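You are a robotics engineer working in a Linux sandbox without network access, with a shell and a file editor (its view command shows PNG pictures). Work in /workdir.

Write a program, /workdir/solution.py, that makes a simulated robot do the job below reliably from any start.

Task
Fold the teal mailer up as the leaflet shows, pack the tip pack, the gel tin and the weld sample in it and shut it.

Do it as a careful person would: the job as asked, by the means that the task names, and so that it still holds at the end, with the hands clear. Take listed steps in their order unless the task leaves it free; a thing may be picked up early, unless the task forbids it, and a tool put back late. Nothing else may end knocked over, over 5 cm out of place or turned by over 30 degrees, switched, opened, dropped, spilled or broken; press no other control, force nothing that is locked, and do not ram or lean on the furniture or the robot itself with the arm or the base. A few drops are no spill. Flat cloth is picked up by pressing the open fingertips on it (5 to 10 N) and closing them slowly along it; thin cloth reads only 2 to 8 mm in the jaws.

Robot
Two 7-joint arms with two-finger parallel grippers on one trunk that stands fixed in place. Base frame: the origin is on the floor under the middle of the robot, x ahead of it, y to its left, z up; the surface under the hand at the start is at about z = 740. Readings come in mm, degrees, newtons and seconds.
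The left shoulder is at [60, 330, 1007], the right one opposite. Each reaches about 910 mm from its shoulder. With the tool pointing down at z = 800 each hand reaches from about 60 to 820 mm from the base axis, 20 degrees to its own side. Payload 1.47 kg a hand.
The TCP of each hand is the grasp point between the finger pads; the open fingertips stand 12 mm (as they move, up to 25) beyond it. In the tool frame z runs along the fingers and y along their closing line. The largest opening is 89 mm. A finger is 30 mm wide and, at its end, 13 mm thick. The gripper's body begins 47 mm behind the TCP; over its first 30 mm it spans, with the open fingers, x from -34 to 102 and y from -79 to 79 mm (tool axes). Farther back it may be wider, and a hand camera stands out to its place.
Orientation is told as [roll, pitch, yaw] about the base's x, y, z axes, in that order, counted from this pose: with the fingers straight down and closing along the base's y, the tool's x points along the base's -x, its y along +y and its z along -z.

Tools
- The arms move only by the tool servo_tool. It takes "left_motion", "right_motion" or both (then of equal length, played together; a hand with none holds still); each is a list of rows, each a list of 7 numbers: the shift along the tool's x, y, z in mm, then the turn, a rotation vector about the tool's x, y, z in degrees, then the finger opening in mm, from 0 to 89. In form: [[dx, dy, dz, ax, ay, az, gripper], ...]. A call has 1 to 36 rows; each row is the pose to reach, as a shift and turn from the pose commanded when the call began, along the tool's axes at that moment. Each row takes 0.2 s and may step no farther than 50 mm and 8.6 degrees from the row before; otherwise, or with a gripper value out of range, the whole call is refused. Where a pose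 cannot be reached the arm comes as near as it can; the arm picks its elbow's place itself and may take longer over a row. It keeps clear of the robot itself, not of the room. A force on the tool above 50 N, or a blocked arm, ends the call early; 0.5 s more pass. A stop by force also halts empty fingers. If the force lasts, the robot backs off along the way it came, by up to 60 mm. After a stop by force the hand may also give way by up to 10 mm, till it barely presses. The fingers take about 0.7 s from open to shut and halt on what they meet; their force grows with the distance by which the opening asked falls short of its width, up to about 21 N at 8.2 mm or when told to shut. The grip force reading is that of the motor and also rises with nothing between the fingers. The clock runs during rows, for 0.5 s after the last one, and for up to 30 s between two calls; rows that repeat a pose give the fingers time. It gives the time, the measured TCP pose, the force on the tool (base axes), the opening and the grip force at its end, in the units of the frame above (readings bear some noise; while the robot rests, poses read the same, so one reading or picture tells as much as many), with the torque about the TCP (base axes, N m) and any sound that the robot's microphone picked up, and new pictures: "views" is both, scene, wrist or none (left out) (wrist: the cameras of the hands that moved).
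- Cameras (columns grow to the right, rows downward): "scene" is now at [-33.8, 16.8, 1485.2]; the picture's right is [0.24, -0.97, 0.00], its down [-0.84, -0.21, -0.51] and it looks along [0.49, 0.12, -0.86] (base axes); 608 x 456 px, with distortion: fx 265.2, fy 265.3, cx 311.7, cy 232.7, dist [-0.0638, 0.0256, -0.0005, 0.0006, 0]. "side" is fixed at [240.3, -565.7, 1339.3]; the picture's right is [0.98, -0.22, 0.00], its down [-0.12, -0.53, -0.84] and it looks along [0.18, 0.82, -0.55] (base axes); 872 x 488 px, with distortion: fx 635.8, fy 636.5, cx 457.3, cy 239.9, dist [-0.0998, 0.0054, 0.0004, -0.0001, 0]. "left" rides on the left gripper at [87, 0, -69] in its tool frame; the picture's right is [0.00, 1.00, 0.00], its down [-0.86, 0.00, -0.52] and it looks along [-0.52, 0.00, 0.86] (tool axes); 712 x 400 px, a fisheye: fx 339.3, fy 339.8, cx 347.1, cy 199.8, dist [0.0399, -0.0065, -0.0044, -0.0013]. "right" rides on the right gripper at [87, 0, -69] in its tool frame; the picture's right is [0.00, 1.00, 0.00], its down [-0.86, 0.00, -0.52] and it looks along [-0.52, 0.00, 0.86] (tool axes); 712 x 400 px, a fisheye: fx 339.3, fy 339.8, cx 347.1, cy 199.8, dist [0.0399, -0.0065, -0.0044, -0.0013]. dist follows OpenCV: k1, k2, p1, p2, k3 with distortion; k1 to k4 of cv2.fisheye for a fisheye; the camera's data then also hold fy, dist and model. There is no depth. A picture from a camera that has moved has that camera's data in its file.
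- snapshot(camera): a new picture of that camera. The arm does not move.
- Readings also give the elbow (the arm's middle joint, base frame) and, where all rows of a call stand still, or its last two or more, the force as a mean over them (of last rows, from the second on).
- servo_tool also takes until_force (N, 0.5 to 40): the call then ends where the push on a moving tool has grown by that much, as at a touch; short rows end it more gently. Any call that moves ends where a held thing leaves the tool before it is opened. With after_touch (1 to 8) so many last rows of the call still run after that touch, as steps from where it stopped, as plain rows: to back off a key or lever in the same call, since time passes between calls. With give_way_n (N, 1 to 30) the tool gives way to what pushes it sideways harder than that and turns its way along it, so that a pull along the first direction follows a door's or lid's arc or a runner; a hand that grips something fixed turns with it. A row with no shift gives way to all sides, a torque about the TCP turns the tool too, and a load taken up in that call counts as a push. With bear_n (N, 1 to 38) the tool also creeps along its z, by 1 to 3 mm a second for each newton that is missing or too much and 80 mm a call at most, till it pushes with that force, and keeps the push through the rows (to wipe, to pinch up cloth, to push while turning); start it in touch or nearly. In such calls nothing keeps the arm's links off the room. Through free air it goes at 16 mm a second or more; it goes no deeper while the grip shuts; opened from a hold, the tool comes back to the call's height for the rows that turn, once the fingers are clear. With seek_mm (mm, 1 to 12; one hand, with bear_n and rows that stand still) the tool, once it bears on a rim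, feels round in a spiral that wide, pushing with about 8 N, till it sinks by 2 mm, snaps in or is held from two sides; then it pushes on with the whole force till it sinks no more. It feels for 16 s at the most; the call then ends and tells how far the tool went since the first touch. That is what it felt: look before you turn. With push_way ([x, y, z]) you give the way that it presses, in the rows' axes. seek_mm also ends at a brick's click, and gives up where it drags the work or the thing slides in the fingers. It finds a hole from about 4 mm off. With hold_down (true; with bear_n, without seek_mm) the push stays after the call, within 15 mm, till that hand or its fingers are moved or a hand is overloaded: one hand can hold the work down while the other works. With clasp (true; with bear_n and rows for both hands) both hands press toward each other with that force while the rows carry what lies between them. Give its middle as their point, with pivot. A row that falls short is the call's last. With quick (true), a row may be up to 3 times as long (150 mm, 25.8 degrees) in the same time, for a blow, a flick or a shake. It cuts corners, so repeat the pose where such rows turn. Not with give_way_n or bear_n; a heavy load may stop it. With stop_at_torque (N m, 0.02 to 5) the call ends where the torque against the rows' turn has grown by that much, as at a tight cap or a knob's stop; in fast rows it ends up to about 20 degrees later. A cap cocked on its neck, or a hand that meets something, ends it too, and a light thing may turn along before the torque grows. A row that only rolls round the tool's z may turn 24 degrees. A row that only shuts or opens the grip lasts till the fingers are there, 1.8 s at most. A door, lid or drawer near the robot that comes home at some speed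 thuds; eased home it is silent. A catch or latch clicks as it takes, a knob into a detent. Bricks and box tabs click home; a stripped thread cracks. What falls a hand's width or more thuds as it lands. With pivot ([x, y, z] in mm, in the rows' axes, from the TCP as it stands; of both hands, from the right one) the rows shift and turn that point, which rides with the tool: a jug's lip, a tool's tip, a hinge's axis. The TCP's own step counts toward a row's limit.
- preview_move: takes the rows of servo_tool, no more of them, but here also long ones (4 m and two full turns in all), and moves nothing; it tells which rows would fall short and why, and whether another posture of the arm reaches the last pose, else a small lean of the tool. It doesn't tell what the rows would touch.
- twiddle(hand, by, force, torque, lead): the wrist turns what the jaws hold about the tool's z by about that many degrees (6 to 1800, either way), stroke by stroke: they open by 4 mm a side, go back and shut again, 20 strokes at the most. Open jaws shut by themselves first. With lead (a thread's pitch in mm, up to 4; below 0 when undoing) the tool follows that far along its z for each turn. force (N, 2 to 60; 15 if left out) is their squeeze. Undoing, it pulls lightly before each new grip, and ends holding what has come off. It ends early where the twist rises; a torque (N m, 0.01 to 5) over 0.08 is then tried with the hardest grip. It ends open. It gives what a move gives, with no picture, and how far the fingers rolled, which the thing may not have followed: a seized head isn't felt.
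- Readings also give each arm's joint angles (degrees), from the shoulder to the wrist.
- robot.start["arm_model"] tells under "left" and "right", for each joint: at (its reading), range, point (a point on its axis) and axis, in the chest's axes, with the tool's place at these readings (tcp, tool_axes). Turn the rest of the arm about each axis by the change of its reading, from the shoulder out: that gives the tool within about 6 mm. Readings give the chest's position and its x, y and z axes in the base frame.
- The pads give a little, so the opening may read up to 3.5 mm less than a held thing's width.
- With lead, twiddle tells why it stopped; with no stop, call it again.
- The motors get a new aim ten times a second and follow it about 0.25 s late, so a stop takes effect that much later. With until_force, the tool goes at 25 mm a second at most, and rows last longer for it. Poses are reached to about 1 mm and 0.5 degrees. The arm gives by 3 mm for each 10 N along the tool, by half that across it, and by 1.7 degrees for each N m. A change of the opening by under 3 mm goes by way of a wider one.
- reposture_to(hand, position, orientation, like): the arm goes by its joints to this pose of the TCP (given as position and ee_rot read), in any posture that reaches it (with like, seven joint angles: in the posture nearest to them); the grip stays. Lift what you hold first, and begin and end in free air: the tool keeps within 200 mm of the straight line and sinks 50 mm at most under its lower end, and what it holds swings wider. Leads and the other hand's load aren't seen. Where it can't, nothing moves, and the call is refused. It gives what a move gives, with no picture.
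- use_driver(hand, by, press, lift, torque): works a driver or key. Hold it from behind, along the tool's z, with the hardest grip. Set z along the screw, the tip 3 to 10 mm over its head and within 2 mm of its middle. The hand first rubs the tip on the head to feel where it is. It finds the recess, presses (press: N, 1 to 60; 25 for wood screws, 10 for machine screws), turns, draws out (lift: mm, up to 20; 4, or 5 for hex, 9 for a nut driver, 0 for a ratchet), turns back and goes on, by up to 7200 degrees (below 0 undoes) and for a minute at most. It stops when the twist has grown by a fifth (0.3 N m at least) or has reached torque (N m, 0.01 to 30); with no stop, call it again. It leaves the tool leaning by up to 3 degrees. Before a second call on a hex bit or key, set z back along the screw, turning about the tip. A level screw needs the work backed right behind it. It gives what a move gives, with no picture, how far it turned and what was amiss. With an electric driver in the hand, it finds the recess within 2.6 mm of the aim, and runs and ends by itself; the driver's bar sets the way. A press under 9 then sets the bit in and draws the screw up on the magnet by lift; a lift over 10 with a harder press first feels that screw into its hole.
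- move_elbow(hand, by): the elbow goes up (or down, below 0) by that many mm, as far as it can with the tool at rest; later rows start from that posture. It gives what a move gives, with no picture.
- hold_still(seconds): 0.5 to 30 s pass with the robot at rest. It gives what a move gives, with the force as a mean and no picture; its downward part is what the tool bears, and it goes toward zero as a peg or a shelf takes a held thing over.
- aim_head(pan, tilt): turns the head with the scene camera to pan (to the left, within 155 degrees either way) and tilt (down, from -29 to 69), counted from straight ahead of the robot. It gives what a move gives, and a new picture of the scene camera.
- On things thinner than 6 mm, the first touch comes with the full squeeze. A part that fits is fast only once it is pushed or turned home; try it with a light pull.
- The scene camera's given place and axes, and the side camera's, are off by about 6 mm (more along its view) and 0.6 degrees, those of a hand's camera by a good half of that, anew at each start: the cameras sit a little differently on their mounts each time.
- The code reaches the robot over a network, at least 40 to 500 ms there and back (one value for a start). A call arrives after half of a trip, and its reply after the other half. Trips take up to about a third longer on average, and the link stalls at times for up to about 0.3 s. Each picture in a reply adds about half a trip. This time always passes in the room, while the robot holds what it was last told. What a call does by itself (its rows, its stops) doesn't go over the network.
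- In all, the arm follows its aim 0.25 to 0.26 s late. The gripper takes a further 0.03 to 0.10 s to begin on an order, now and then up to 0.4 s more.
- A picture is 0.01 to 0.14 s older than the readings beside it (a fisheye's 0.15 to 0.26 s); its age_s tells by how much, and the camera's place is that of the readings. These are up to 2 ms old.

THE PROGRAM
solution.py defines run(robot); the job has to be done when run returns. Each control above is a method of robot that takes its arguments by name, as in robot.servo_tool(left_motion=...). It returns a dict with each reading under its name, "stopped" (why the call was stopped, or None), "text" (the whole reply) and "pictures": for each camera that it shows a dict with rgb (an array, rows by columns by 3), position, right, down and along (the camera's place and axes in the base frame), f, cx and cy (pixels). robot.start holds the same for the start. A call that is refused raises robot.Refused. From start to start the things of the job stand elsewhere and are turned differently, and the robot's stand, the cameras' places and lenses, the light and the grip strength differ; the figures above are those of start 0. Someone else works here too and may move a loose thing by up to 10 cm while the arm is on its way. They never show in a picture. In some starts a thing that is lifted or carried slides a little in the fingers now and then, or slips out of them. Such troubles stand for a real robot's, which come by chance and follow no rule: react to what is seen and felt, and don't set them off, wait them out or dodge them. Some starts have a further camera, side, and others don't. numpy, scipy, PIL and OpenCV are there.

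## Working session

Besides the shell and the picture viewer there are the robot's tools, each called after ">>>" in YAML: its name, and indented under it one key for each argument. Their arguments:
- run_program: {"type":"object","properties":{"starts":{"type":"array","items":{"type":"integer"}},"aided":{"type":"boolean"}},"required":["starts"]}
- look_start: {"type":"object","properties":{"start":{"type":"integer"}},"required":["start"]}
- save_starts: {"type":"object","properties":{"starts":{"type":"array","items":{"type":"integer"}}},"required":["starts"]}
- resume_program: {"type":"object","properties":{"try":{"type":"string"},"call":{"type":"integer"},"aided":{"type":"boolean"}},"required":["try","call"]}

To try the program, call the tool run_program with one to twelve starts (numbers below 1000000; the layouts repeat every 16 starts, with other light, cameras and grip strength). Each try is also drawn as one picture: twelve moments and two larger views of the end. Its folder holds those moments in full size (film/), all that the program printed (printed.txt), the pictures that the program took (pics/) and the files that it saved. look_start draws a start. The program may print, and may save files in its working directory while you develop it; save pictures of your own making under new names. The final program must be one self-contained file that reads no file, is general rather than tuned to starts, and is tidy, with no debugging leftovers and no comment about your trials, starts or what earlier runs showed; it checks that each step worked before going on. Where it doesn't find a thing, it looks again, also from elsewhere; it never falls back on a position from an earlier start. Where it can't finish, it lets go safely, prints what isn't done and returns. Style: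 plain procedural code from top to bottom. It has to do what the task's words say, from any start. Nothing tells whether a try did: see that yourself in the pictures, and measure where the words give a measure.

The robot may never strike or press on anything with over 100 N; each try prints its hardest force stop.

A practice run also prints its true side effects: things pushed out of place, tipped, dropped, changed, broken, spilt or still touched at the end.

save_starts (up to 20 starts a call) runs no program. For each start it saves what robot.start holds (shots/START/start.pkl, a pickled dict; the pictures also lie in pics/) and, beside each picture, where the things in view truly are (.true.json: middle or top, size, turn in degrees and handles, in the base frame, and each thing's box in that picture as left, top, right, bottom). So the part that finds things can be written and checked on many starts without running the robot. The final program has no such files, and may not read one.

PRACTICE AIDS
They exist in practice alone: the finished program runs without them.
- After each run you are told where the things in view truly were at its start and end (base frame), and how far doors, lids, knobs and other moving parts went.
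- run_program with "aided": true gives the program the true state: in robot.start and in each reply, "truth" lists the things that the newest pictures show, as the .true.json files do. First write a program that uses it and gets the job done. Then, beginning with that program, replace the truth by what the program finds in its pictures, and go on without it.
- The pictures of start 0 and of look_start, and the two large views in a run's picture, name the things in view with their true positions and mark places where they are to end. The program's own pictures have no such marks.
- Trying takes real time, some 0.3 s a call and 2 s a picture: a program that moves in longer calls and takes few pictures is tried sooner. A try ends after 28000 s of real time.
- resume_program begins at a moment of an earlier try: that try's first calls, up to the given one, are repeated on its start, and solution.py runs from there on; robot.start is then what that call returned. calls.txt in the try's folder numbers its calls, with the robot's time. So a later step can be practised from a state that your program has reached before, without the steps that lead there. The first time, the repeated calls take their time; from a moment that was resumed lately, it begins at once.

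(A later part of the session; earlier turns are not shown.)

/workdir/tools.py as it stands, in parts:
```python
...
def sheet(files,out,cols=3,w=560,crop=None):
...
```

```bash
cd /workdir && ls && cat dev/lib.py
```

```text
__pycache__
dev
kin.py
lay.py
lg
mk.sh
off.py
pics
rs
runs
shots
solution.py
start0
t1.py
t2.py
t3.py
t4.py
tmp
tools.py
v.png
import numpy as np, cv2, pickle, time, re
from scipy.spatial.transform import Rotation as Rot
np.set_printoptions(precision=1, suppress=True, linewidth=200)
R0 = np.diag([-1., 1., -1.])
HANDS = ('left', 'right')
S = {}
def rot_of(rpy): return Rot.from_euler('xyz', rpy, degrees=True).as_matrix() @ R0
def rpy_of(R): return Rot.from_matrix(R @ R0).as_euler('xyz', degrees=True)
def turn(axis, deg):
    a = np.array(axis, float); return Rot.from_rotvec(a / np.linalg.norm(a) * np.radians(deg)).as_matrix()
def meas(h): r = S['r']; return np.array(r[h + '_position']), rot_of(r[h + '_ee_rot'])
LOG = open('log.txt', 'w', buffering=1)
def print(*a): LOG.write(' '.join(str(x) for x in a) + '\n')
class Abort(Exception): pass
def run(robot):
    init(robot)
    try: main(robot)
    except Abort:
        print('ABORT'); st('', 'left'); st('', 'right'); angles('abort', ('side', 'scene'))
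def init(robot):
    S['robot'] = robot; S['start'] = robot.start; S['r'] = robot.start; S['n'] = 0; S['truth'] = {}
    for h in HANDS:
        S[h] = meas(h) + (min(89., robot.start[h + '_grip_width']),)
    note(robot.start)
def note(r):
    if 'left_position' in r: S['r'] = r
    for t in r.get('truth', []) or []: S['truth'][t['name']] = t
    return r
def rows_between(a, b, n):
    rv = Rot.from_matrix(a[1].T @ b[1]).as_rotvec()
    return [(a[0] + (b[0] - a[0]) * k / n, a[1] @ Rot.from_rotvec(rv * k / n).as_matrix(), a[2] + (b[2] - a[2]) * k / n) for k in range(1, n + 1)]
def move(left=None, right=None, step=40., astep=8., **kw):
    ways = {h: (w if isinstance(w, list) else [w]) for h, w in zip(HANDS, (left, right)) if w is not None}
    m = max(len(w) for w in ways.values())
    last = {h: S[h] for h in ways}; rows = {h: [] for h in ways}
    for i in range(m):
        nxt = {}
        for h, w in ways.items():
            q = w[min(i, len(w) - 1)]
            nxt[h] = (np.array(q[0], float) if q[0] is not None else last[h][0], q[1] if q[1] is not None else last[h][1], q[2] if q[2] is not None else last[h][2])
        n = max(max(np.linalg.norm(nxt[h][0] - last[h][0]) / step, np.degrees(Rot.from_matrix(last[h][1].T @ nxt[h][1]).magnitude()) / astep) for h in ways)
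        n = max(1, int(np.ceil(n - 1e-6)))
        for h in ways: rows[h] += rows_between(last[h], nxt[h], n)
        last = nxt
    total = len(next(iter(rows.values())))
    for s in range(0, total, 36):
        args = {}
        for h in ways:
            p, R, _ = S[h]
            args[h + '_motion'] = [[*(R.T @ (q[0] - p)).tolist(), *Rot.from_matrix(R.T @ q[1]).as_rotvec(degrees=True).tolist(), float(np.clip(q[2], 0, 89))] for q in rows[h][s:s + 36]]
        r = note(S['robot'].servo_tool(**args, **kw)); S['n'] += 1
        for h in ways:
            S[h] = rows[h][s:s + 36][-1]
            p, R = meas(h)
            err = np.linalg.norm(p - S[h][0]); aerr = np.degrees(Rot.from_matrix(R.T @ S[h][1]).magnitude())
            if r['stopped'] or 'out of reach' in r['text'] or 'bear_n' in kw:
                if 'out of reach' in r['text'] or 'passed its limit' in r['text'] or not ('until_force' in kw or 'bear_n' in kw):
                    print('  !!', h, 'err', round(err, 1), round(aerr, 1), r['stopped'][:60] if r['stopped'] else extra(r)[:300])
                    if S.get('strict', True) and 'held thing' not in r['text']: raise Abort()
                S[h] = (p, R, S[h][2])
        if r['stopped'] and 'held thing' in r['stopped'] and not S.get('watch'):
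            k = s + int(re.search(r'row (\d+)', r['stopped']).group(1)) - 1
            return move(**{h: rows[h][min(k, total - 1):] for h in ways}, step=45, astep=8.4, **kw)
        if r['stopped']:
            if 'as much as was asked' not in r['stopped']: print('  stop:', r['stopped'][:120])
            break
    return r
def extra(r):
    skip = ('clock', 'left_', 'right_', 'chest', 'head')
    return ' | '.join(l for l in r['text'].split('\n') if not l.startswith(skip))
def repose(h, p, R, like=None):
    kw = {} if like is None else {'like': list(like)}
    r = note(S['robot'].reposture_to(hand=h, position=[float(x) for x in p], orientation=rpy_of(R).tolist(), **kw))
    S[h] = meas(h) + (S[h][2],)
    return r
def snap(cam, name=None):
    r = note(S['robot'].snapshot(camera=cam)); pic = r['pictures'][cam]
    if name: pickle.dump(pic, open(name + '.pkl', 'wb'))
    return pic
def show(tag, h):
    r = S['r']; print(tag, h, 'p', np.array(r[h + '_position']), 'rot', r[h + '_ee_rot'], 'F', r[h + '_contact_force'], 'g', r[h + '_grip_width'], 'q', np.round(r[h + '_joint angles']).astype(int), extra(r))
def angles(tag='', cams=('side',)):
    S['truth'] = {}
    for c in cams: snap(c)
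    T = S['truth']
    print(tag, {n[12:]: round(t['now']) for n, t in T.items() if 'now' in t and abs(t['now']) > 0.6}, [T['teal mailer'][k] for k in ('centre', 'yaw', 'tilt')] if 'teal mailer' in T else '')
def frame():
    t = S['truth']['teal mailer']
    S['O'] = np.array([t['centre'][0], t['centre'][1], 740.]); S['M'] = turn([0, 0, 1], t['yaw'])
def W(u, v, z): return S['O'] + S['M'] @ np.array([u, v, z], float)
def tipoff(g): return float(np.sqrt(55 ** 2 - (g / 2 - 8.1) ** 2) - 29.7)
def tool(z, x):
    """orientation from finger direction and camera side, in the mailer frame"""
    z = np.array(z, float); z /= np.linalg.norm(z); x = np.array(x, float); x -= z * (x @ z); x /= np.linalg.norm(x)
    return S['M'] @ np.column_stack([x, np.cross(z, x), z])
def at(p, R, g=0., off=(0, 0, 0)):
    """pose that puts the point off (tool axes, from the middle of the fingertips) at p (mailer frame)"""
    return (W(*p) - R @ (np.array(off, float) + [0, 0, tipoff(g)]), R, g)
def shift(h, d): return (S[h][0] + S['M'] @ np.array(d, float), S[h][1], S[h][2])
def where(h, off=(0, 0, 0)):
    p, R = meas(h); return S['M'].T @ (p + R @ (np.array(off, float) + [0, 0, tipoff(S[h][2])]) - S['O'])
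def force(h): return S['M'].T @ np.array(S['r'][h + '_contact_force'])
def st(tag, h, off=(0,0,0)): print(tag, h, 'tip', where(h, off), 'F', force(h), 'q', np.round(S['r'][h + '_joint angles']).astype(int), 'sw%d' % swivel(h, fk(h, S['r'][h + '_joint angles'])[2]), (S['r']['stopped'] or '')[:18], S['r'].get('sound', ''))
def settle(h, goal=None, tol=0.5, n=3):
    goal = goal or S[h]
    for _ in range(n):
        e = goal[0] - meas(h)[0]
        if np.linalg.norm(e) < tol: break
        move(**{h: (S[h][0] + e, S[h][1], S[h][2])})
def press(h, f, way=(0, 0, -1), n=3, **kw):
    return move(**{h: [S[h]] * n}, bear_n=f, push_way=list(S[h][1].T @ S['M'] @ np.array(way, float)), **kw)
def mean_force(h, s=1.5):
    r = note(S['robot'].hold_still(seconds=s)); return np.round(force(h), 2).tolist()

def yaw_now(): return np.degrees(np.arctan2(S['M'][1, 0], S['M'][0, 0]))
def drag(h, goal, yaw, x=(0, -1, 0), uv=(0, 25), f=12, tol=6):
    for it in range(8):
        d = np.array([*goal, 740.]) - S['O']; da = (yaw - yaw_now() + 180) % 360 - 180
        print('drag err', d, round(da, 1))
        if np.linalg.norm(d) < tol and abs(da) < 7: break
        R = tool([0, 0, -1], x)
        move(**{h: at((*uv, 10), R, 89)})
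        move(**{h: at((*uv, -5), R, 89)}, until_force=4, step=3); press(h, f)
        c = W(*uv, 0); c1 = np.array([*goal, 740.]) + turn([0, 0, 1], yaw) @ [*uv, 0]
        d = (c1 - c) * 1.4; d *= min(1, 70 / np.linalg.norm(d))
        move(**{h: (S[h][0] + d, turn([0, 0, 1], np.clip(da * 1.4, -30, 30)) @ R, 89)}, step=6, astep=3, bear_n=f); st('dragged', h)
        move(**{h: shift(h, (0, 0, 30))})
        snap(h); frame()
    move(**{h: shift(h, (0, 0, 60))})

UP = np.array([0, 0, 1.])
def across(n, phi, cam):
    """fingers closing along n, leaning by phi so that the finger on the n side rises"""
    a = np.radians(phi); n = np.array(n, float)
    return tool(n * np.sin(a) - UP * np.cos(a), cam), n * np.cos(a) + UP * np.sin(a), n * np.sin(a) - UP * np.cos(a)
def pinch_pose(h0, n, L, phi, cam, sink, slack, d=4.):
    R, y, z = across(n, phi, cam); n = np.array(n, float); h0 = np.array(h0, float)
    piv = h0 - n * (d + 9) + UP * 3.2
    b = piv + z * 0.8 - (h0 + UP * 0.5)
    s = -b @ y + np.sqrt((b @ y) ** 2 - b @ b + L * L); g = s - 9
    p, R, _ = at(piv + z * 0.8 + y * (9 + g / 2) - UP * sink, R, g + max(slack, 0))
    return p, R, g + slack
def G(h): return S['r'][h + '_grip_width'], S['r'][h + '_grip_force'], S['r'][h + '_ft_torque']

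def changed(n, a):
    old = S.setdefault('seen', {}).get(n, 0)
    if abs(a - old) > 1.2: S['seen'][n] = a
    return abs(a - old) > 1.2
def ang():
    T = {t['name']: t for t in S['r'].get('truth', []) or []}
    return ({n[12:]: round(t['now']) for n, t in T.items() if 'now' in t and changed(n, t['now'])}, [T['teal mailer'][k] for k in ('centre', 'yaw', 'tilt')] if 'teal mailer' in T else '')

SHOULDER = {'left': np.array([60., 330.]), 'right': np.array([60., -330.])}
def wrap(a): return (a + 180) % 360 - 180
def swing(z):
    k = np.cross(-UP, z); s = np.linalg.norm(k)
    return np.eye(3) if s < 1e-9 else Rot.from_rotvec(k / s * np.arctan2(s, -z[2])).as_matrix()
def heading(h, p, R):
    """azimuth of the camera side, unwrapped so that it never points at the arm's own shoulder"""
    x = swing(R[:, 2]).T @ R[:, 0]; w = (p - 247 * R[:, 2])[:2] - SHOULDER[h]
    az = np.degrees(np.arctan2(w[1], w[0])); return az + wrap(np.degrees(np.arctan2(x[1], x[0])) - az)
def path(h, a, b):
    ya, yb = heading(h, *a[:2]), heading(h, *b[:2]); out = []
    n = int(abs(yb - ya) // 45) + 1
    for t in np.arange(1, n + 1) / n:
        z = a[1][:, 2] * (1 - t) + b[1][:, 2] * t; z /= np.linalg.norm(z)
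        out.append((a[0] * (1 - t) + b[0] * t, swing(z) @ turn(UP, ya + (yb - ya) * t + 180) @ R0, a[2] * (1 - t) + b[2] * t))
    return out
def travel(h, goal, over=None, **kw):
    """up to the height over, across, and down to the goal"""
    a = S[h]; goal = (np.array(goal[0], float), goal[1], goal[2])
    if over is None: return move(**{h: path(h, a, goal)}, **kw)
    hi = lambda q: (np.array([q[0][0], q[0][1], max(q[0][2], 740 + over)]), q[1], q[2])
    return move(**{h: [hi(a)] + path(h, hi(a), hi(goal)) + [goal]}, **kw)
def lift(h, d): return move(**{h: (S[h][0] + UP * d, None, None)})
def log(tag, h): st(tag, h); print('    g', *G(h)[:2], 'oth', force('left' if h == 'right' else 'right'), ang())
def PP(h0, n, phi, cam, b, g, sink):
    R, y, z = across(n, phi, cam); n = np.array(n, float)
    piv = np.array(h0, float) - n * b + UP * 3.2
    return at(piv + z * 0.8 + y * (9 + g / 2) - UP * sink, R, g)
def pinch(h, h0, n, cam, L, top=40, sink=11, b=31):
    Q = lambda phi, g, s, sq=0: (PP(h0, n, phi, cam, b, g, s)[0] + off, across(n, phi, cam)[0], g - sq)
    off = np.zeros(3)
    travel(h, Q(-2, 89, -60)); move(**{h: Q(-2, 89, -5)}); settle(h)
    off = S[h][0] - PP(h0, n, -2, cam, b, 89, -5)[0]
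    move(**{h: Q(-2, 89, sink)}, step=2); log('down', h)
    e = PP(h0, n, -2, cam, b, 89, 0)[0] - meas(h)[0]; print('lat', e); e[2] = 0; off = off + e
    g0 = L + b - 9
    move(**{h: [Q(-2, g, sink) for g in (86, 83)] + [Q(-2, g0, sink, s) for s in (0, 3, 6, 9, 12, 12)]}); log('sq', h)
    def gap(phi):
        a = np.radians(phi); return b * np.cos(a) + np.sqrt(L * L - (b * np.sin(a) + 2.) ** 2) - 9
    move(**{h: [Q(phi, gap(phi), sink, 12) for phi in np.arange(1, top + 1, 3.)]}); log('roll', h)
    snap(h)
    p, R, g = meas(h) + (S[h][2],)
    move(**{h: [(p + UP * 3, R, g + 12), (p + UP * 12, R, 89), (p + UP * 12, R, 89), (p + UP * 80, R, 89)]})
    angles('free', (h,)); frame()

def bear(h, f, tol=2., n=5):
    """lower or raise the hand till it presses down with f"""
    k = 3.5
    for _ in range(n):
        f0 = force(h)[2]
        if abs(f - f0) < tol: break
        d = np.clip((f - f0) / k, -5, 4); lift(h, -d)
        if f0 > 2 and force(h)[2] > 2 and abs(d) > .8: k = np.clip((force(h)[2] - f0) / d, 1.2, 6)
    return k
def pinch(h, h0, n, cam, L, top=40, N=20, b=31, feed=6, sq=10):
    off = np.zeros(3)
    Q = lambda phi, g, s, sq=0: (PP(h0, n, phi, cam, b, g, s)[0] + off, across(n, phi, cam)[0], g - sq)
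    g0 = L + b - 9; b += 4
    travel(h, Q(-2, 89, -60)); move(**{h: Q(-2, 89, -5)}); settle(h)
    off = S[h][0] - PP(h0, n, -2, cam, b, 89, -5)[0]
    move(**{h: Q(-2, 89, 2)}, step=2); log('down', h); b -= 4
    move(**{h: Q(-2, g0, 2)}); log('meet', h)
    k = bear(h, N); log('press %.1f' % k, h)
    off = off + S[h][0] - Q(-2, g0, 0)[0]
    move(**{h: [Q(-2, g0, 0, sq)] * 3}); log('sq', h)
    def gap(phi):
        a = np.radians(phi); return b * np.cos(a) + np.sqrt(L * L - (b * np.sin(a) + 2.) ** 2) - 9
    S['watch'] = True
    move(**{h: [Q(phi, gap(phi), 0, sq + feed * phi / top) for phi in np.arange(1, top + 1, 3.)]}); log('roll', h)
    S['watch'] = False
    snap(h)
    p, R, g = meas(h) + (S[h][2],)
    move(**{h: [(p + UP * 3, R, g + 12), (p + UP * 12, R, 89), (p + UP * 12, R, 89), (p + UP * 80, R, 89)]})
    angles('free', (h,)); frame()

def leaning(lean, cam):
    """tool whose wrist is displaced by lean = (deg toward u, deg toward v)"""
    return tool([-np.tan(np.radians(lean[0])), -np.tan(np.radians(lean[1])), -1], cam)
def lowest(R, g):
    return min((R @ [x, y, 0])[2] for x in (-13, 13) for y in (-g / 2 - 6, g / 2 + 6))
def hold(h, uv, R, g=0., f=20., z=2.7, over=None):
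    c = np.array([*uv, z - lowest(R, g)])
    travel(h, at(c + [0, 0, 40], R, g), over); move(**{h: at(c + [0, 0, 4], R, g)}, step=15); move(**{h: at(c - [0, 0, 2], R, g)}, step=3)
    bear(h, f, 3); log('hold', h)
def park(h, over=None):
    travel(h, ([380, 330 if h == 'left' else -200, 1100], rot_of([0, 0, 90 if h == 'left' else -90]), S[h][2]), over)

from scipy.optimize import least_squares
def rodrigues(a, t):
    K = np.array([[0, -a[2], a[1]], [a[2], 0, -a[0]], [-a[1], a[0], 0]]); return np.eye(3) + np.sin(t) * K + (1 - np.cos(t)) * K @ K
def fk(h, q):
    st = S['start']; m = st['arm_model'][h]; R = np.array(st['chest axes'], float).T; t = np.array(st['chest position'], float); pts = []
    for i in range(7):
        a = np.array(m['axis'][i]); c = np.array(m['point'][i]); pts.append(R @ c + t)
        Q = rodrigues(a / np.linalg.norm(a), np.radians(q[i] - m['at'][i])); t = t + R @ (c - Q @ c); R = R @ Q
    return R @ m['tcp'] + t, R @ np.array(m['tool_axes']).T, np.array(pts)
def swivel(h, pts):
    d = pts[5] - pts[0]; d /= np.linalg.norm(d); side = np.cross(UP, d); side /= np.linalg.norm(side); e = pts[3] - pts[0]
    return np.degrees(np.arctan2(e @ side, e @ np.cross(d, side))) * (1 if h == 'left' else -1)
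def ik(h, p, R, out=15., seed=None):
    s = 1 if h == 'right' else -1
    w = (p - 247 * R[:, 2])[:2] - SHOULDER[h]; az = np.degrees(np.arctan2(w[1], w[0]))
    lim = np.array(S['start']['arm_model'][h]['range'])
    q0 = np.array([s * az, 15, 0, 120, 0, 45, s * (az - heading(h, p, R))]) if seed is None else np.array(seed, float)
    def res(q):
        a, Q, pts = fk(h, q)
        return np.r_[a - p, 3 * Rot.from_matrix(R.T @ Q).as_rotvec(degrees=True), .1 * (swivel(h, pts) - out)]
    r = least_squares(res, np.clip(q0, lim[:, 0] + 3, lim[:, 1] - 3), bounds=(lim[:, 0] + 2, lim[:, 1] - 2), max_nfev=40)
    q = r.x; twin = np.r_[wrap(q[0] + 180), -q[1], wrap(q[2] + 180), q[3:]]
    return min(q, twin, key=lambda q: max(abs(q[0]), abs(q[2]))), np.linalg.norm(r.fun[:6])
def posture(h, goal=None, out=15.):
    p, R, g = goal or S[h]; q, err = ik(h, p, R, out)
    r = note(S['robot'].reposture_to(hand=h, position=[float(x) for x in p], orientation=rpy_of(R).tolist(), like=q.tolist()))
    S[h] = meas(h) + (S[h][2],); print('posture', h, round(err, 1), np.round(r[h + '_joint angles']).astype(int))

def hover(h, goal, out=15., over=290):
    high = lambda q: (np.array([q[0][0], q[0][1], max(q[0][2], 740 + over)]), q[1], q[2])
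    if S[h][0][2] < 739 + over or abs(S[h][2] - goal[2]) > 1: move(**{h: [high(S[h]), (None, None, goal[2])]})
    posture(h, high(goal), out); move(**{h: goal})
def checkpoint(name):
    pickle.dump({k: v for k, v in S.items() if k not in ('robot', 'start', 'r')} | {'start': {k: v for k, v in S['start'].items() if k != 'pictures'}, 'clock': S['r']['clock']}, open('cp_%s.pkl' % name, 'wb'))
    print('== checkpoint', name, S['r']['clock'])
def stages(robot, *fns):
    skip = False
    if 'RESUME' in globals():
        import base64; S.update(pickle.loads(base64.b64decode(RESUME[1]))); skip = True
    for f in fns:
        if not skip:
            f(robot); note(robot.hold_still(seconds=.5)); checkpoint(f.__name__)
        elif f.__name__ == RESUME[0]: skip = False

def mirrored(half): return half + [(-u, v) for u, v in half[::-1]]
PANELS = {'base': (None, (0, 0), 0, mirrored([(93.2, -51.5), (93.2, 51.5)])),
          'front wall': ('base', (0, -1), 51.5, mirrored([(90, -51.5), (90, -109.5), (10, -109.5), (7, -102.5), (0, -99.5)])),
          'back wall': ('base', (0, 1), 51.5, mirrored([(90, 51.5), (90, 109.4)])),
          'lid': ('back wall', (0, 1), 109.4, mirrored([(82, 109.4), (82, 209)])),
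          'tuck flap': ('lid', (0, 1), 209, mirrored([(78, 209), (78, 242), (73, 255), (60, 260)]))}
for s, side in ((1, 'right'), (-1, 'left')):
    flip = lambda pts, e=1: [(s * u, e * v) for u, v in pts]
    for e, end in ((-1, 'front'), (1, 'back')):
        PANELS[f'{side} {end} ear'] = (end + ' wall', (s, 0), 90, flip([(90, 55), (138, 55), (138, 92), (112, 106), (90, 107)], e))
    PANELS[side + ' outer wall'] = ('base', (s, 0), 93.2, flip([(93.2, -52), (151, -52), (151, 52), (93.2, 52)]))
    PANELS[side + ' wall top'] = (side + ' outer wall', (s, 0), 151, flip([(151, -50), (158, -50), (158, 50), (151, 50)]))
    PANELS[side + ' inner wall'] = (side + ' wall top', (s, 0), 158, flip([(158, -48.5), (215, -45.5), (215, 45.5), (158, 48.5)]))
    PANELS[side + ' lid wing'] = ('lid', (s, 0), 82, flip([(82, 110), (100, 117), (113, 129), (131.5, 153), (131.5, 185), (82, 202)]))
def placed(name, pts, folds):
    """points of a panel of the flat blank, folded by the given angles, in the mailer frame"""
    P = np.column_stack([np.array(pts, float), np.zeros(len(pts))])
    while name != 'base':
        parent, n, d, _ = PANELS[name]; n = np.array([*n, 0.])
        P = (P - n * d) @ rodrigues(np.cross(n, UP), np.radians(folds.get(name, 0))).T + n * d; name = parent
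    return P + UP * 1.35
```

```bash
cd /workdir && cat dev/s1.py dev/m.py && cat mk.sh rs lg && cat tools.py off.py
```

```text
FRONT = np.array([0, -1., 0])
def pad(R, g, n):
    """tool offset of the pad edge of the finger on the n side"""
    return np.array([0, np.sign(R[:, 1] @ S['M'] @ np.array(n, float)) * g / 2, 0])
def polar(h0, n, th, r):
    a = np.radians(th); return np.array(h0, float) + r * (np.cos(a) * np.array(n, float) + np.sin(a) * UP)
def edge_lift(h, h0, n, L, cam, top, F=7., g=50, over=150):
    n = np.array(n, float); R = across(n, -6, cam)[0]; A = pad(R, g, n); e = polar(h0, n, 0, L + 5)
    travel(h, at(e + UP * 50, R, g, A), over); move(**{h: at(e + UP * 4, R, g, A)}, step=20); settle(h)
    move(**{h: shift(h, (0, 0, -4))}, step=2); bear(h, 3, 1.2); st('table', h, A)
    for i in range(10):
        f = force(h) @ n
        if f > F: break
        move(**{h: shift(h, -n * (8 if i == 0 else np.clip((F + 1.5 - f) / 1.5, 2, 4)))}, step=2); st('in', h, A)
    c = S['M'].T @ (S[h][0] + R @ (A + [0, 0, tipoff(g)]) - S['O']); r = (c - h0) @ n; c0 = c - n * r
    move(**{h: [at(polar(c0, n, th, r), R, g, A) for th in np.arange(2, top + 1, 2.)]}); st('arc', h, A); print(ang())
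    move(**{h: shift(h, n * 30 + UP * 10)}); log('free', h)
def first(robot):
    frame(); S['u0'] = u0 = 45
    travel('right', ([400, -200, 1000], rot_of([0, 0, -90]), 50))
    Rh = leaning((-30, 15), (0, 1, 0))
    travel('left', at((u0, 80, 150), Rh, 0)); posture('left', out=35)
    hold('left', (u0, 80), Rh)
    edge_lift('right', np.array([u0, 51.5, 0]), FRONT, 161, (-1, 0, 0), 50)
    S['O'] = S['O'] + S['M'] @ [0, 1.5, 0]
def second(robot):
    h = 'right'; g = 89; u0 = S['u0']; R = across(FRONT, 0, (-1, 0, 0))[0]; A = pad(R, g, FRONT); h0 = (u0, 51.5, 0)
    move(right=[at((u0, -120, 120), R, g, A), at((u0, -120, 18), R, g, A)])
    move(right=[at(polar(h0, FRONT, th, 158) - UP * 22, R, g, A) for th in np.arange(15, 55, 3.)]); log('arc', h)
    c = polar(h0, FRONT, 48, 103)
    move(right=[at(c + [0, -1, 12], R, 60), at(c + [0, 0, 6], R, 20)] + [at(c + [0, 0, 6], R, 0)] * 3, step=8); log('grasp', h)
    lift('left', 120); move(left=shift('left', (-200, 0, 100))); log('let', h)
def carry(robot):
    h = 'right'; u0 = S['u0']
    move(right=at((u0, -51.5, 5), S[h][1], 0), step=10); lift(h, 35)
    S['O'] = np.array([360, 240, 740.]); S['M'] = turn(UP, -90); R = across(FRONT, 0, (-1, 0, 0))[0]
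    move(right=at((u0, -51.5, 40), R, 0), step=15, astep=4); log('carried', h)
    move(right=at((u0, -51.5, 5), R, 0), step=10); log('down', h); snap('right'); frame()
def sweep(h0, n, th, L, d):
    """where the pad's lower edge is when it has pushed the panel to th"""
    if th < 90: return polar(h0, n, th, L) + np.array(n) * 1.4 - UP * (L - d) * np.sin(np.radians(th))
    return polar(h0, n, th, d) + polar((0, 0, 0), n, th - 90, 1.4)
def watch(robot, tag, n=1, dt=1):
    for i in range(n): note(robot.hold_still(seconds=dt)); print(tag, S['r']['clock'], ang())

def corner(R, n):
    """tool offset of the closed fingertips' corner that leads along n"""
    d = R.T @ S['M'] @ np.array(n, float)
    return np.array([0, 9 * np.sign(d[1]), 0]) if abs(d[1]) > abs(d[0]) else np.array([15 * np.sign(d[0]), 0, 0])
def face(h0, n, th, d): return polar(h0, n, th, d) + polar((0, 0, 0), n, th - 90, 1.4)

def front(robot):
    h = 'right'; u0 = S['u0']; h0 = (u0, -51.5, 1.3)
    Rh = leaning((-30, 20), (0, 1, 0))
    travel('left', at((u0, 36, 150), Rh, 0)); posture('left', out=35)
    hold('left', (u0, 36), Rh)
    move(right=[(None, None, 40)] * 2 + [(S[h][0] + UP * 65, None, 40)])
    R = leaning((0, -20), (-1, 0, 0)); A = corner(R, -FRONT)
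    move(right=[at((u0, -110, 70), R, 0, A), at((u0, -110, 30), R, 0, A), at((u0, -110, 30), R, 0, A)])
    move(right=[at(face(h0, FRONT, th, 46), R, 0, A) for th in np.arange(50, 151, 10.)]); log('pushed', h)
    watch(robot, 'held', 1, 10)
    move(right=[at(face(h0, FRONT, th, 46), R, 0, A) for th in np.arange(150, 59, -10.)]); log('free', h)
    move(right=shift(h, (0, -10, 80)))
    hold('right', (185, 0), leaning((10, 0), (1, 0, 0)), 50, 25, over=130)
    lift('left', 150)
def back(robot):
    h = 'left'; n = -FRONT; u = 30; h0 = (u, 51.5, 1.3)
    lean = lambda th: leaning((-10, np.interp(th, [30, 90], [0, 25])), (-1, 0, 0))
    R = lean(0); A = corner(R, FRONT)
    travel(h, at((u, 262, 130), R, 0, A), 200); move(left=at((u, 262, 45), R, 0, A)); log('behind', h)
    way = [at(sweep(h0, n, th, 205, 180) - UP * max(0, 60 - th) / 4, lean(th), 0, A) for th in np.arange(20, 66, 5.)]
    way += [at(face(h0, n, th, np.interp(th, [70, 100], [178, 160])), lean(th), 0, A) for th in np.arange(70, 131, 5.)]
    move(left=way); log('up', h); watch(robot, 'held', 1, 2); R = lean(90)
    move(left=[at(face(h0, n, th, 160), R, 0, A) for th in (120, 110, 105)]); log('eased', h)
    move(left=at(face(h0, n, 103, 85), R, 0, A), step=20); log('slid', h)
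    move(left=[at(face(h0, n, th, 85), R, 0, A) for th in np.arange(105, 141, 5.)]); log('over', h)
    move(left=[at(face(h0, n, th, d), R, 0, A) for th, d in ((141, 70), (143, 55), (148, 50), (150, 50))]); log('pushed', h)
    watch(robot, 'held', 1, 10)
    move(left=[at(face(h0, n, th, d), R, 0, A) for th, d in ((140, 50), (130, 50), (120, 55), (110, 55), (100, 55), (90, 55), (80, 55), (70, 65))]); log('free', h)
    move(left=shift(h, (0, 40, 180))); lift('right', 100); angles('back', ('right', 'left')); frame()
def side_of(h): return 1 if h == 'right' else -1
def other(h): return 'left' if h == 'right' else 'right'

def facing(h): return (-.36, -1, 0) if h == 'left' else (0, -1, 0)
def hold_base(h, f=25):
    s = side_of(h); R = leaning((12 * s, 0), facing(h))
    hover(h, at((54 * s, -10, 170), R, 0), 10 if h == 'left' else 25)
    hold(h, (54 * s, -10), R, 0, f)
def touch(p, R, d):
    """closed fingertips whose leading corner along d lies in the plane through p"""
    d = np.array(d, float); t = R.T @ S['M'] @ d
    return at(np.array(p) - d * (15 * abs(t[0]) + 7 * abs(t[1]) + 1.4), R, 0)
def ear_pose(s, e, al, R, z):
    a = np.radians(al); r = np.interp(al, [0, 40, 85, 95, 125], [42, 42, 31, 31, 40])
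    return touch((s * (90 + r * np.cos(a)), e * (52.5 - r * np.sin(a)), z), R, (-s * np.sin(a), -e * np.cos(a), 0))
def ear(h, e, a0, top, R, z, wait):
    s = side_of(h); P = lambda al: ear_pose(s, e, al, R(al), z); p = P(a0)
    travel(h, (p[0] + S['M'] @ [35 * s, 0, 30], p[1], 0), 100); move(**{h: p}); log('by ear', h)
    move(**{h: [P(al) for al in np.arange(a0 + 10, top + 1, 10)]}); log('ear', h)
    if wait: note(S['robot'].hold_still(seconds=wait))
    move(**{h: [P(al) for al in np.arange(top, 94, -10.)] + [P(min(top, 95))]}); move(**{h: [shift(h, (25 * s, 0, 0)), shift(h, (70 * s, -10, 60))]}); log('free', h)
def ears(h):
    s = side_of(h); hold_base(other(h)); R = leaning((38 * s, 0), (s, 0, 0))
    hover(h, at((180 * s, 70, 100), R, 0), 10)
    ear(h, 1, -30, 80, lambda al: R, 22, 0)
    R = leaning((25 * s, -22 if s > 0 else -20), facing(h))
    hover(h, at((180 * s, 0, 120), R, 0), 0 if h == 'left' else 35)
    ear(h, 1, 17, 147, lambda al: R, 18, 5)
    ear(h, -1, -23, 147, lambda al: leaning((s * np.interp(al, [20, 90], [30, 15]), 0), facing(h)), 16, 5); angles('ears', (h,)); frame()
def ears_r(robot): ears('right'); lift('left', 150)
def ears_l(robot):
    move(left=shift('left', (-120, 0, 0))); ears('left')
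def side_wall(h):
    s = side_of(h); n = np.array([s, 0, 0.]); g = 40; v = -10; h0 = np.array([93.2 * s, v, 0])
    Rl = lambda lean: leaning((lean * s, 0), FRONT)
    outer = lambda p, lean, g: at(p, Rl(lean), g, pad(Rl(lean), g, n))
    R = Rl(6); A = pad(R, g, n); e = polar(h0, n, 0, 131)
    travel(h, outer(e + UP * 50, 6, g), 100); move(**{h: outer(e + UP * 4, 6, g)}, step=20); settle(h)
    move(**{h: shift(h, (0, 0, -4))}, step=2); bear(h, 3, 1.2); st('table', h, A)
    for i in range(10):
        f = force(h) @ n
        if f > 4.5: break
        move(**{h: shift(h, -n * (8 if i == 0 else 2))}, step=2); st('in', h, A)
    c = S['M'].T @ (S[h][0] + R @ (A + [0, 0, tipoff(g)]) - S['O']); r = (c - h0) @ n; c0 = c - n * r
    move(**{h: [outer(polar(c0, n, th, r - th / 8), np.interp(th, [6, 36], [6, 25]), g) for th in np.arange(2, 37, 2.)]}); log('lifted', h)
    if S['seen'].get(h + ' outer wall', 0) < 10: angles('?', (h,))
    if S['truth']['teal mailer ' + h + ' outer wall']['now'] < 10: raise Abort()
    move(**{h: [outer(polar(h0, n, th, np.interp(th, [36, 55], [r - 4.5, 100])) + n * 1.4, np.interp(th, [60, 95], [25, 15]), g) for th in np.arange(40, 101, 5.)]}); log('up', h); snap(h)
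    top = np.array([89.7 * s, v, 63])
    move(**{h: [outer(polar(top, n, th, 40), 15, g) for th in np.arange(120, 191, 10.)]}); log('over', h); snap(h)
    move(**{h: [outer((50 * s, v, 56), 15, x) for x in (30, 20, 10, 0, 0)] + [outer((50 * s, v, 68), 12, 0)]}); log('closed', h)
    move(**{h: [outer(((50 + x) * s, v, 68), max(0, 12 - x / 2.5), x) for x in (10, 20, 30, 40, 50, 50)]}); log('open', h); snap(h)
    move(**{h: [outer((u * s, v, z), 0, x) for u, x, z in ((100, 50, 60), (99, 47, 50), (97, 42, 40), (96, 35, 31), (95, 27, 25), (95, 18, 22))]}, step=6); log('down', h); snap(h)
    move(**{h: [at((89.7 * s, v, 22), Rl(0), x) for x in (10, 0, 0, 0)]}); log('shut', h); print(extra(S['r']))
    move(**{h: [(None, None, 25)] * 3 + [(S[h][0] + UP * 100, None, 25)]}); angles('side', (h,)); frame()
def side_l(robot): side_wall('left'); lift('right', 150)
def side_r(robot):
    hover('right', at((220, 0, 200), leaning((0, 0), FRONT), 40), 25); hold_base('left'); side_wall('right'); lift('left', 150)
def main(robot): stages(robot, first, second, carry, front, back, ears_r, ears_l, side_l, side_r)
#!/bin/bash
cd /workdir; cat dev/lib.py "${@/#/dev/}" > solution.py; python3 -m py_compile solution.py
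#!/usr/bin/env python3
# rs RUN STAGE : append the checkpoint to solution.py and tell the call to resume from
import sys,glob,pickle,base64,re
d=sorted(glob.glob('/workdir/runs/%03d_*'%int(sys.argv[1])))[0]; raw=open(f'{d}/cp_{sys.argv[2]}.pkl','rb').read(); t=pickle.loads(raw)['clock']
c=[(abs(float(l.split()[1])-t),int(l.split()[0])) for l in open(d+'/calls.txt') if 'hold_still' in l]
open('/workdir/solution.py','a').write('\nRESUME = (%r, %r)\n'%(sys.argv[2],base64.b64encode(raw).decode()))
print('try',d.split('/')[-1],'call',min(c))
#!/bin/bash
d=$(ls -d /workdir/runs/* | tail -${1:-1}); for x in $d; do echo "== $x"; sed -e "s/'//g; s/right /R /g; s/left /L /g; s/ wall//g; s/front/fr/g; s/back/bk/g; s/\[\[/[/; s/\.0\([],]\)/\1/g; s/: /:/g; s/  */ /g" $x/log.txt | cut -c1-${W:-260}; done
import numpy as np, cv2, json, glob, os, sys
def load(png):
    c=json.load(open(png[:-4]+'.json')); c['rgb']=cv2.imread(png)[:,:,::-1].copy(); return c
def project(c,P):
    P=np.asarray(P,float); d=P-np.array(c['position'])
    x=d@np.array(c['right']); y=d@np.array(c['down']); z=d@np.array(c['along']); k=c['dist']
    if c['model']=='fisheye':
        r=np.hypot(x,y)+1e-9; t=np.arctan2(r,z); td=t*(1+k[0]*t**2+k[1]*t**4+k[2]*t**6+k[3]*t**8)
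        a,b=x/r*td,y/r*td
    else:
        x=x/z;y=y/z;r2=x*x+y*y; s=1+k[0]*r2+k[1]*r2**2+k[4]*r2**3
        a=x*s+2*k[2]*x*y+k[3]*(r2+2*x*x); b=y*s+k[2]*(r2+2*y*y)+2*k[3]*x*y
    return np.stack([c['f']*a+c['cx'],c['fy']*b+c['cy']],-1)
def ortho(c,O,yaw,ur,vr,z,s=2):
    u=np.arange(ur[0],ur[1],1/s); v=np.arange(vr[1],vr[0],-1/s); U,V=np.meshgrid(u,v)
    a=np.radians(yaw); P=np.stack([O[0]+U*np.cos(a)-V*np.sin(a),O[1]+U*np.sin(a)+V*np.cos(a),U*0+z],-1)
    q=project(c,P).astype(np.float32); return cv2.remap(c['rgb'][:,:,::-1],q[...,0],q[...,1],cv2.INTER_CUBIC)
def last(): return sorted(glob.glob('/workdir/runs/*'))[-1]
def sheet(files,out,cols=3,w=560,crop=None):
    ims=[]
    for f in files:
        im=cv2.imread(f)
        if crop and 'side' in f: im=im[crop[1]:crop[3],crop[0]:crop[2]]
        im=cv2.resize(im,(w,int(im.shape[0]*w/im.shape[1])),interpolation=cv2.INTER_CUBIC if w>im.shape[1] else cv2.INTER_AREA)
        cv2.putText(im,os.path.basename(f)[:-4],(5,16),0,.5,(0,255,255),1); ims.append(im)
    h=max(i.shape[0] for i in ims); ims=[cv2.copyMakeBorder(i,0,h-i.shape[0],0,0,0) for i in ims]
    while len(ims)%cols: ims.append(ims[0]*0)
    cv2.imwrite(out,np.vstack([np.hstack(ims[i:i+cols]) for i in range(0,len(ims),cols)]))
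import pickle,builtins,os,lay
os.chdir('/workdir/tmp'); exec(open('/workdir/dev/lib.py').read()); os.chdir('/workdir'); print=builtins.print
def layout(s):
    S['start']=pickle.load(open(f'shots/{s}/start.pkl','rb')); S['truth']=lay.truth(s); frame()
def setframe(x,y,yaw): S['O']=np.array([x,y,740.]); S['M']=turn(UP,yaw)
def spheres(h,q,g=50):
    p,R,P=fk(h,q); out=[]
    def seg(a,b,r,n=6): out.extend((*(a+(b-a)*t),r) for t in np.linspace(0,1,n))
    seg(P[0]-[0,0,250],P[0],65); seg(P[0],P[2],62); seg(P[2],P[3],62,2); seg(P[3],P[4],58,8); seg(P[4],P[6],50,3); seg(P[6]-R[:,2]*110,P[6],45,4)
    T=lambda *a:p+R@np.array(a,float)
    seg(T(0,-30,-75),T(0,30,-75),36,3); seg(T(0,-15,-115),T(0,15,-115),38,2); seg(T(-42,0,-85),T(-42,0,-105),20,2); seg(T(30,0,-110),T(87,0,-72),14,4); seg(T(87,0,-72),T(87,0,-72),20,1)
    for s in (-1,1): seg(T(0,s*(g/2+30),-40),T(0,s*(g/2+5),8),15,4)
    return np.array(out)
def clear(ql,qr,gl=0,gr=50):
    a,b=spheres('left',ql,gl),spheres('right',qr,gr); D=np.linalg.norm(a[:,None,:3]-b[None,:,:3],axis=2)-a[:,None,3]-b[None,:,3]
    i,j=np.unravel_index(D.argmin(),D.shape); return int(D.min()),int(i),int(j)
from scipy.spatial import cKDTree
def fill(poly,d=3.):
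    p=np.array(poly,np.float32); lo,hi=p.min(0),p.max(0)
    g=[(x,y) for x in np.arange(lo[0],hi[0],d) for y in np.arange(lo[1],hi[1],d) if cv2.pointPolygonTest(p,(float(x),float(y)),False)>=0]
    for a,b in zip(p,np.roll(p,-1,0)): g+=list(np.linspace(a,b,int(np.linalg.norm(a-b)/d)+2))
    return np.array(g)
FILL={n:fill(v[3]) for n,v in PANELS.items()}
def parts(g):
    t=tipoff(g); B={'body0':(-25,25,-53,53,-82,-47),'body1':(-36,36,-50,50,-160,-82),'wrist':(-42,42,-42,42,-250,-160),'box':(-57,-33,-22,22,-120,-82),'cam':(75,110,-14,14,-100,-68),'boom':(35,80,-6,6,-128,-90)}
    for s in (1,-1):
        f=lambda a,b:tuple(sorted((s*a,s*b)))
        B['kn%d'%s]=(-7,7,*f(50,85),-90,-58); B['kb%d'%s]=(-7,7,*f(62,78),-58,-45); B['link%d'%s]=(-14,14,*f(g/2,g/2+30),t-68,t-42); B['fin%d'%s]=(-15,15,*f(g/2,g/2+13),t-42,t-10); B['tip%d'%s]=(-15,15,*f(g/2,g/2+7),t-10,t)
    return B
def gap(pose,pts,skip=()):
    p,R,g=pose; q=(pts-p)@R; best=(999,'')
    for n,b in parts(g).items():
        if n.startswith(skip): continue
        b=np.array(b).reshape(3,2); d=np.maximum(b[:,0]-q,q-b[:,1]); m=d.max(1); v=np.where(m>0,np.linalg.norm(np.maximum(d,0),axis=1),m).min()
        best=min(best,(round(float(v)),n))
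    return best
def world(n,folds): return placed(n,FILL[n],folds)@S['M'].T+S['O']
def gaps(pose,folds,touch=(),names=None):
    return min((*gap(pose,world(n,folds),('tip','fin') if n in touch else ()),n) for n in names or PANELS)
def cloud(pose):
    p,R,g=pose; return np.vstack([np.stack(np.meshgrid(*[np.linspace(b[2*i],b[2*i+1],int((b[2*i+1]-b[2*i])/10)+2) for i in range(3)]),-1).reshape(-1,3) for b in parts(g).values()])@R.T+p
def hands(a,b): return gap(a,cloud(b))
exec(open('/workdir/dev/s1.py').read())
```

```bash
cd /workdir && ./lg 1; ls runs/032*/pics runs/032*/film | head -40; cat runs/032*/calls.txt | tail -25; python3 -c "
import tools,glob
d=sorted(glob.glob('/workdir/runs/032*'))[0]
tools.sheet([d+'/pics/188_left.png',d+'/pics/189_side.png',d+'/pics/190_scene.png'],'v.png',2,800)"
```

```text
== /workdir/runs/032_start0
table L tip [-224.2 -10.6 0.9] F [0.3 0.3 2.2] q [-42 -2 18 159 14 26 144] sw0 
in L tip [-217.7 -10.4 1.1] F [-2.1 -1.7 2.8] q [-41 -3 18 160 14 26 145] sw0 
in L tip [-216.1 -10.5 0.7] F [-2.6 -1.7 2.4] q [-41 -3 18 160 14 25 145] sw0 
in L tip [-215.3 -10.2 0.7] F [-5.5 -0.1 1.4] q [-41 -3 18 160 15 25 145] sw0 
lifted L tip [-168.5 -10.1 74.5] F [-0. -0.3 -0.4] q [-41 -10 10 151 28 55 129] sw-1 
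 g 40.3 0.1 oth [ 2.6 -0.4 20.4] ({L top:4}, [359, 246, 741], -89, 0])
? {R fr ear:86, R bk ear:83, fr:77, bk:80, L inner:-1, L top:4, L fr ear:86} [359, 246, 741], -89, 0]
ABORT
 L tip [-168.5 -10.1 74.5] F [-0. -0.3 -0.4] q [-41 -10 10 151 28 55 129] sw-1 
 R tip [53. -4.7 2.5] F [ 2.6 -0.4 20.4] q [ 20 44 42 107 -38 32 -100] sw27 
abort {R fr ear:86, R bk ear:83, fr:77, bk:80, L inner:-1, L top:4, L fr ear:86} [359, 246, 741], -89, 0]
runs/032_start0/film:
00_228s.png
01_240s.png
02_240s.png
03_254s.png
04_268s.png
05_283s.png
06_283s.png
07_299s.png
08_316s.png
09_324s.png
10_324s.png
11_324s.png

runs/032_start0/pics:
188_left.json
188_left.png
189_side.json
189_side.png
190_scene.json
190_scene.png
128 280.6 s hold_still
129 282.8 s servo_tool
130 284.9 s servo_tool
131 286.8 s servo_tool
132 288.8 s servo_tool
133 293.0 s servo_tool
134 298.8 s hold_still
135 301.1 s servo_tool
136 303.1 s servo_tool
137 303.4 s snapshot
138 304.9 s hold_still
139 307.5 s servo_tool
140 308.9 s servo_tool
141 310.0 s servo_tool
142 311.0 s servo_tool
143 312.0 s servo_tool
144 313.2 s servo_tool
145 314.3 s servo_tool
146 315.9 s servo_tool
147 316.9 s servo_tool
148 318.0 s servo_tool
149 322.4 s servo_tool
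150 322.8 s snapshot
151 323.3 s snapshot
152 323.9 s snapshot
```

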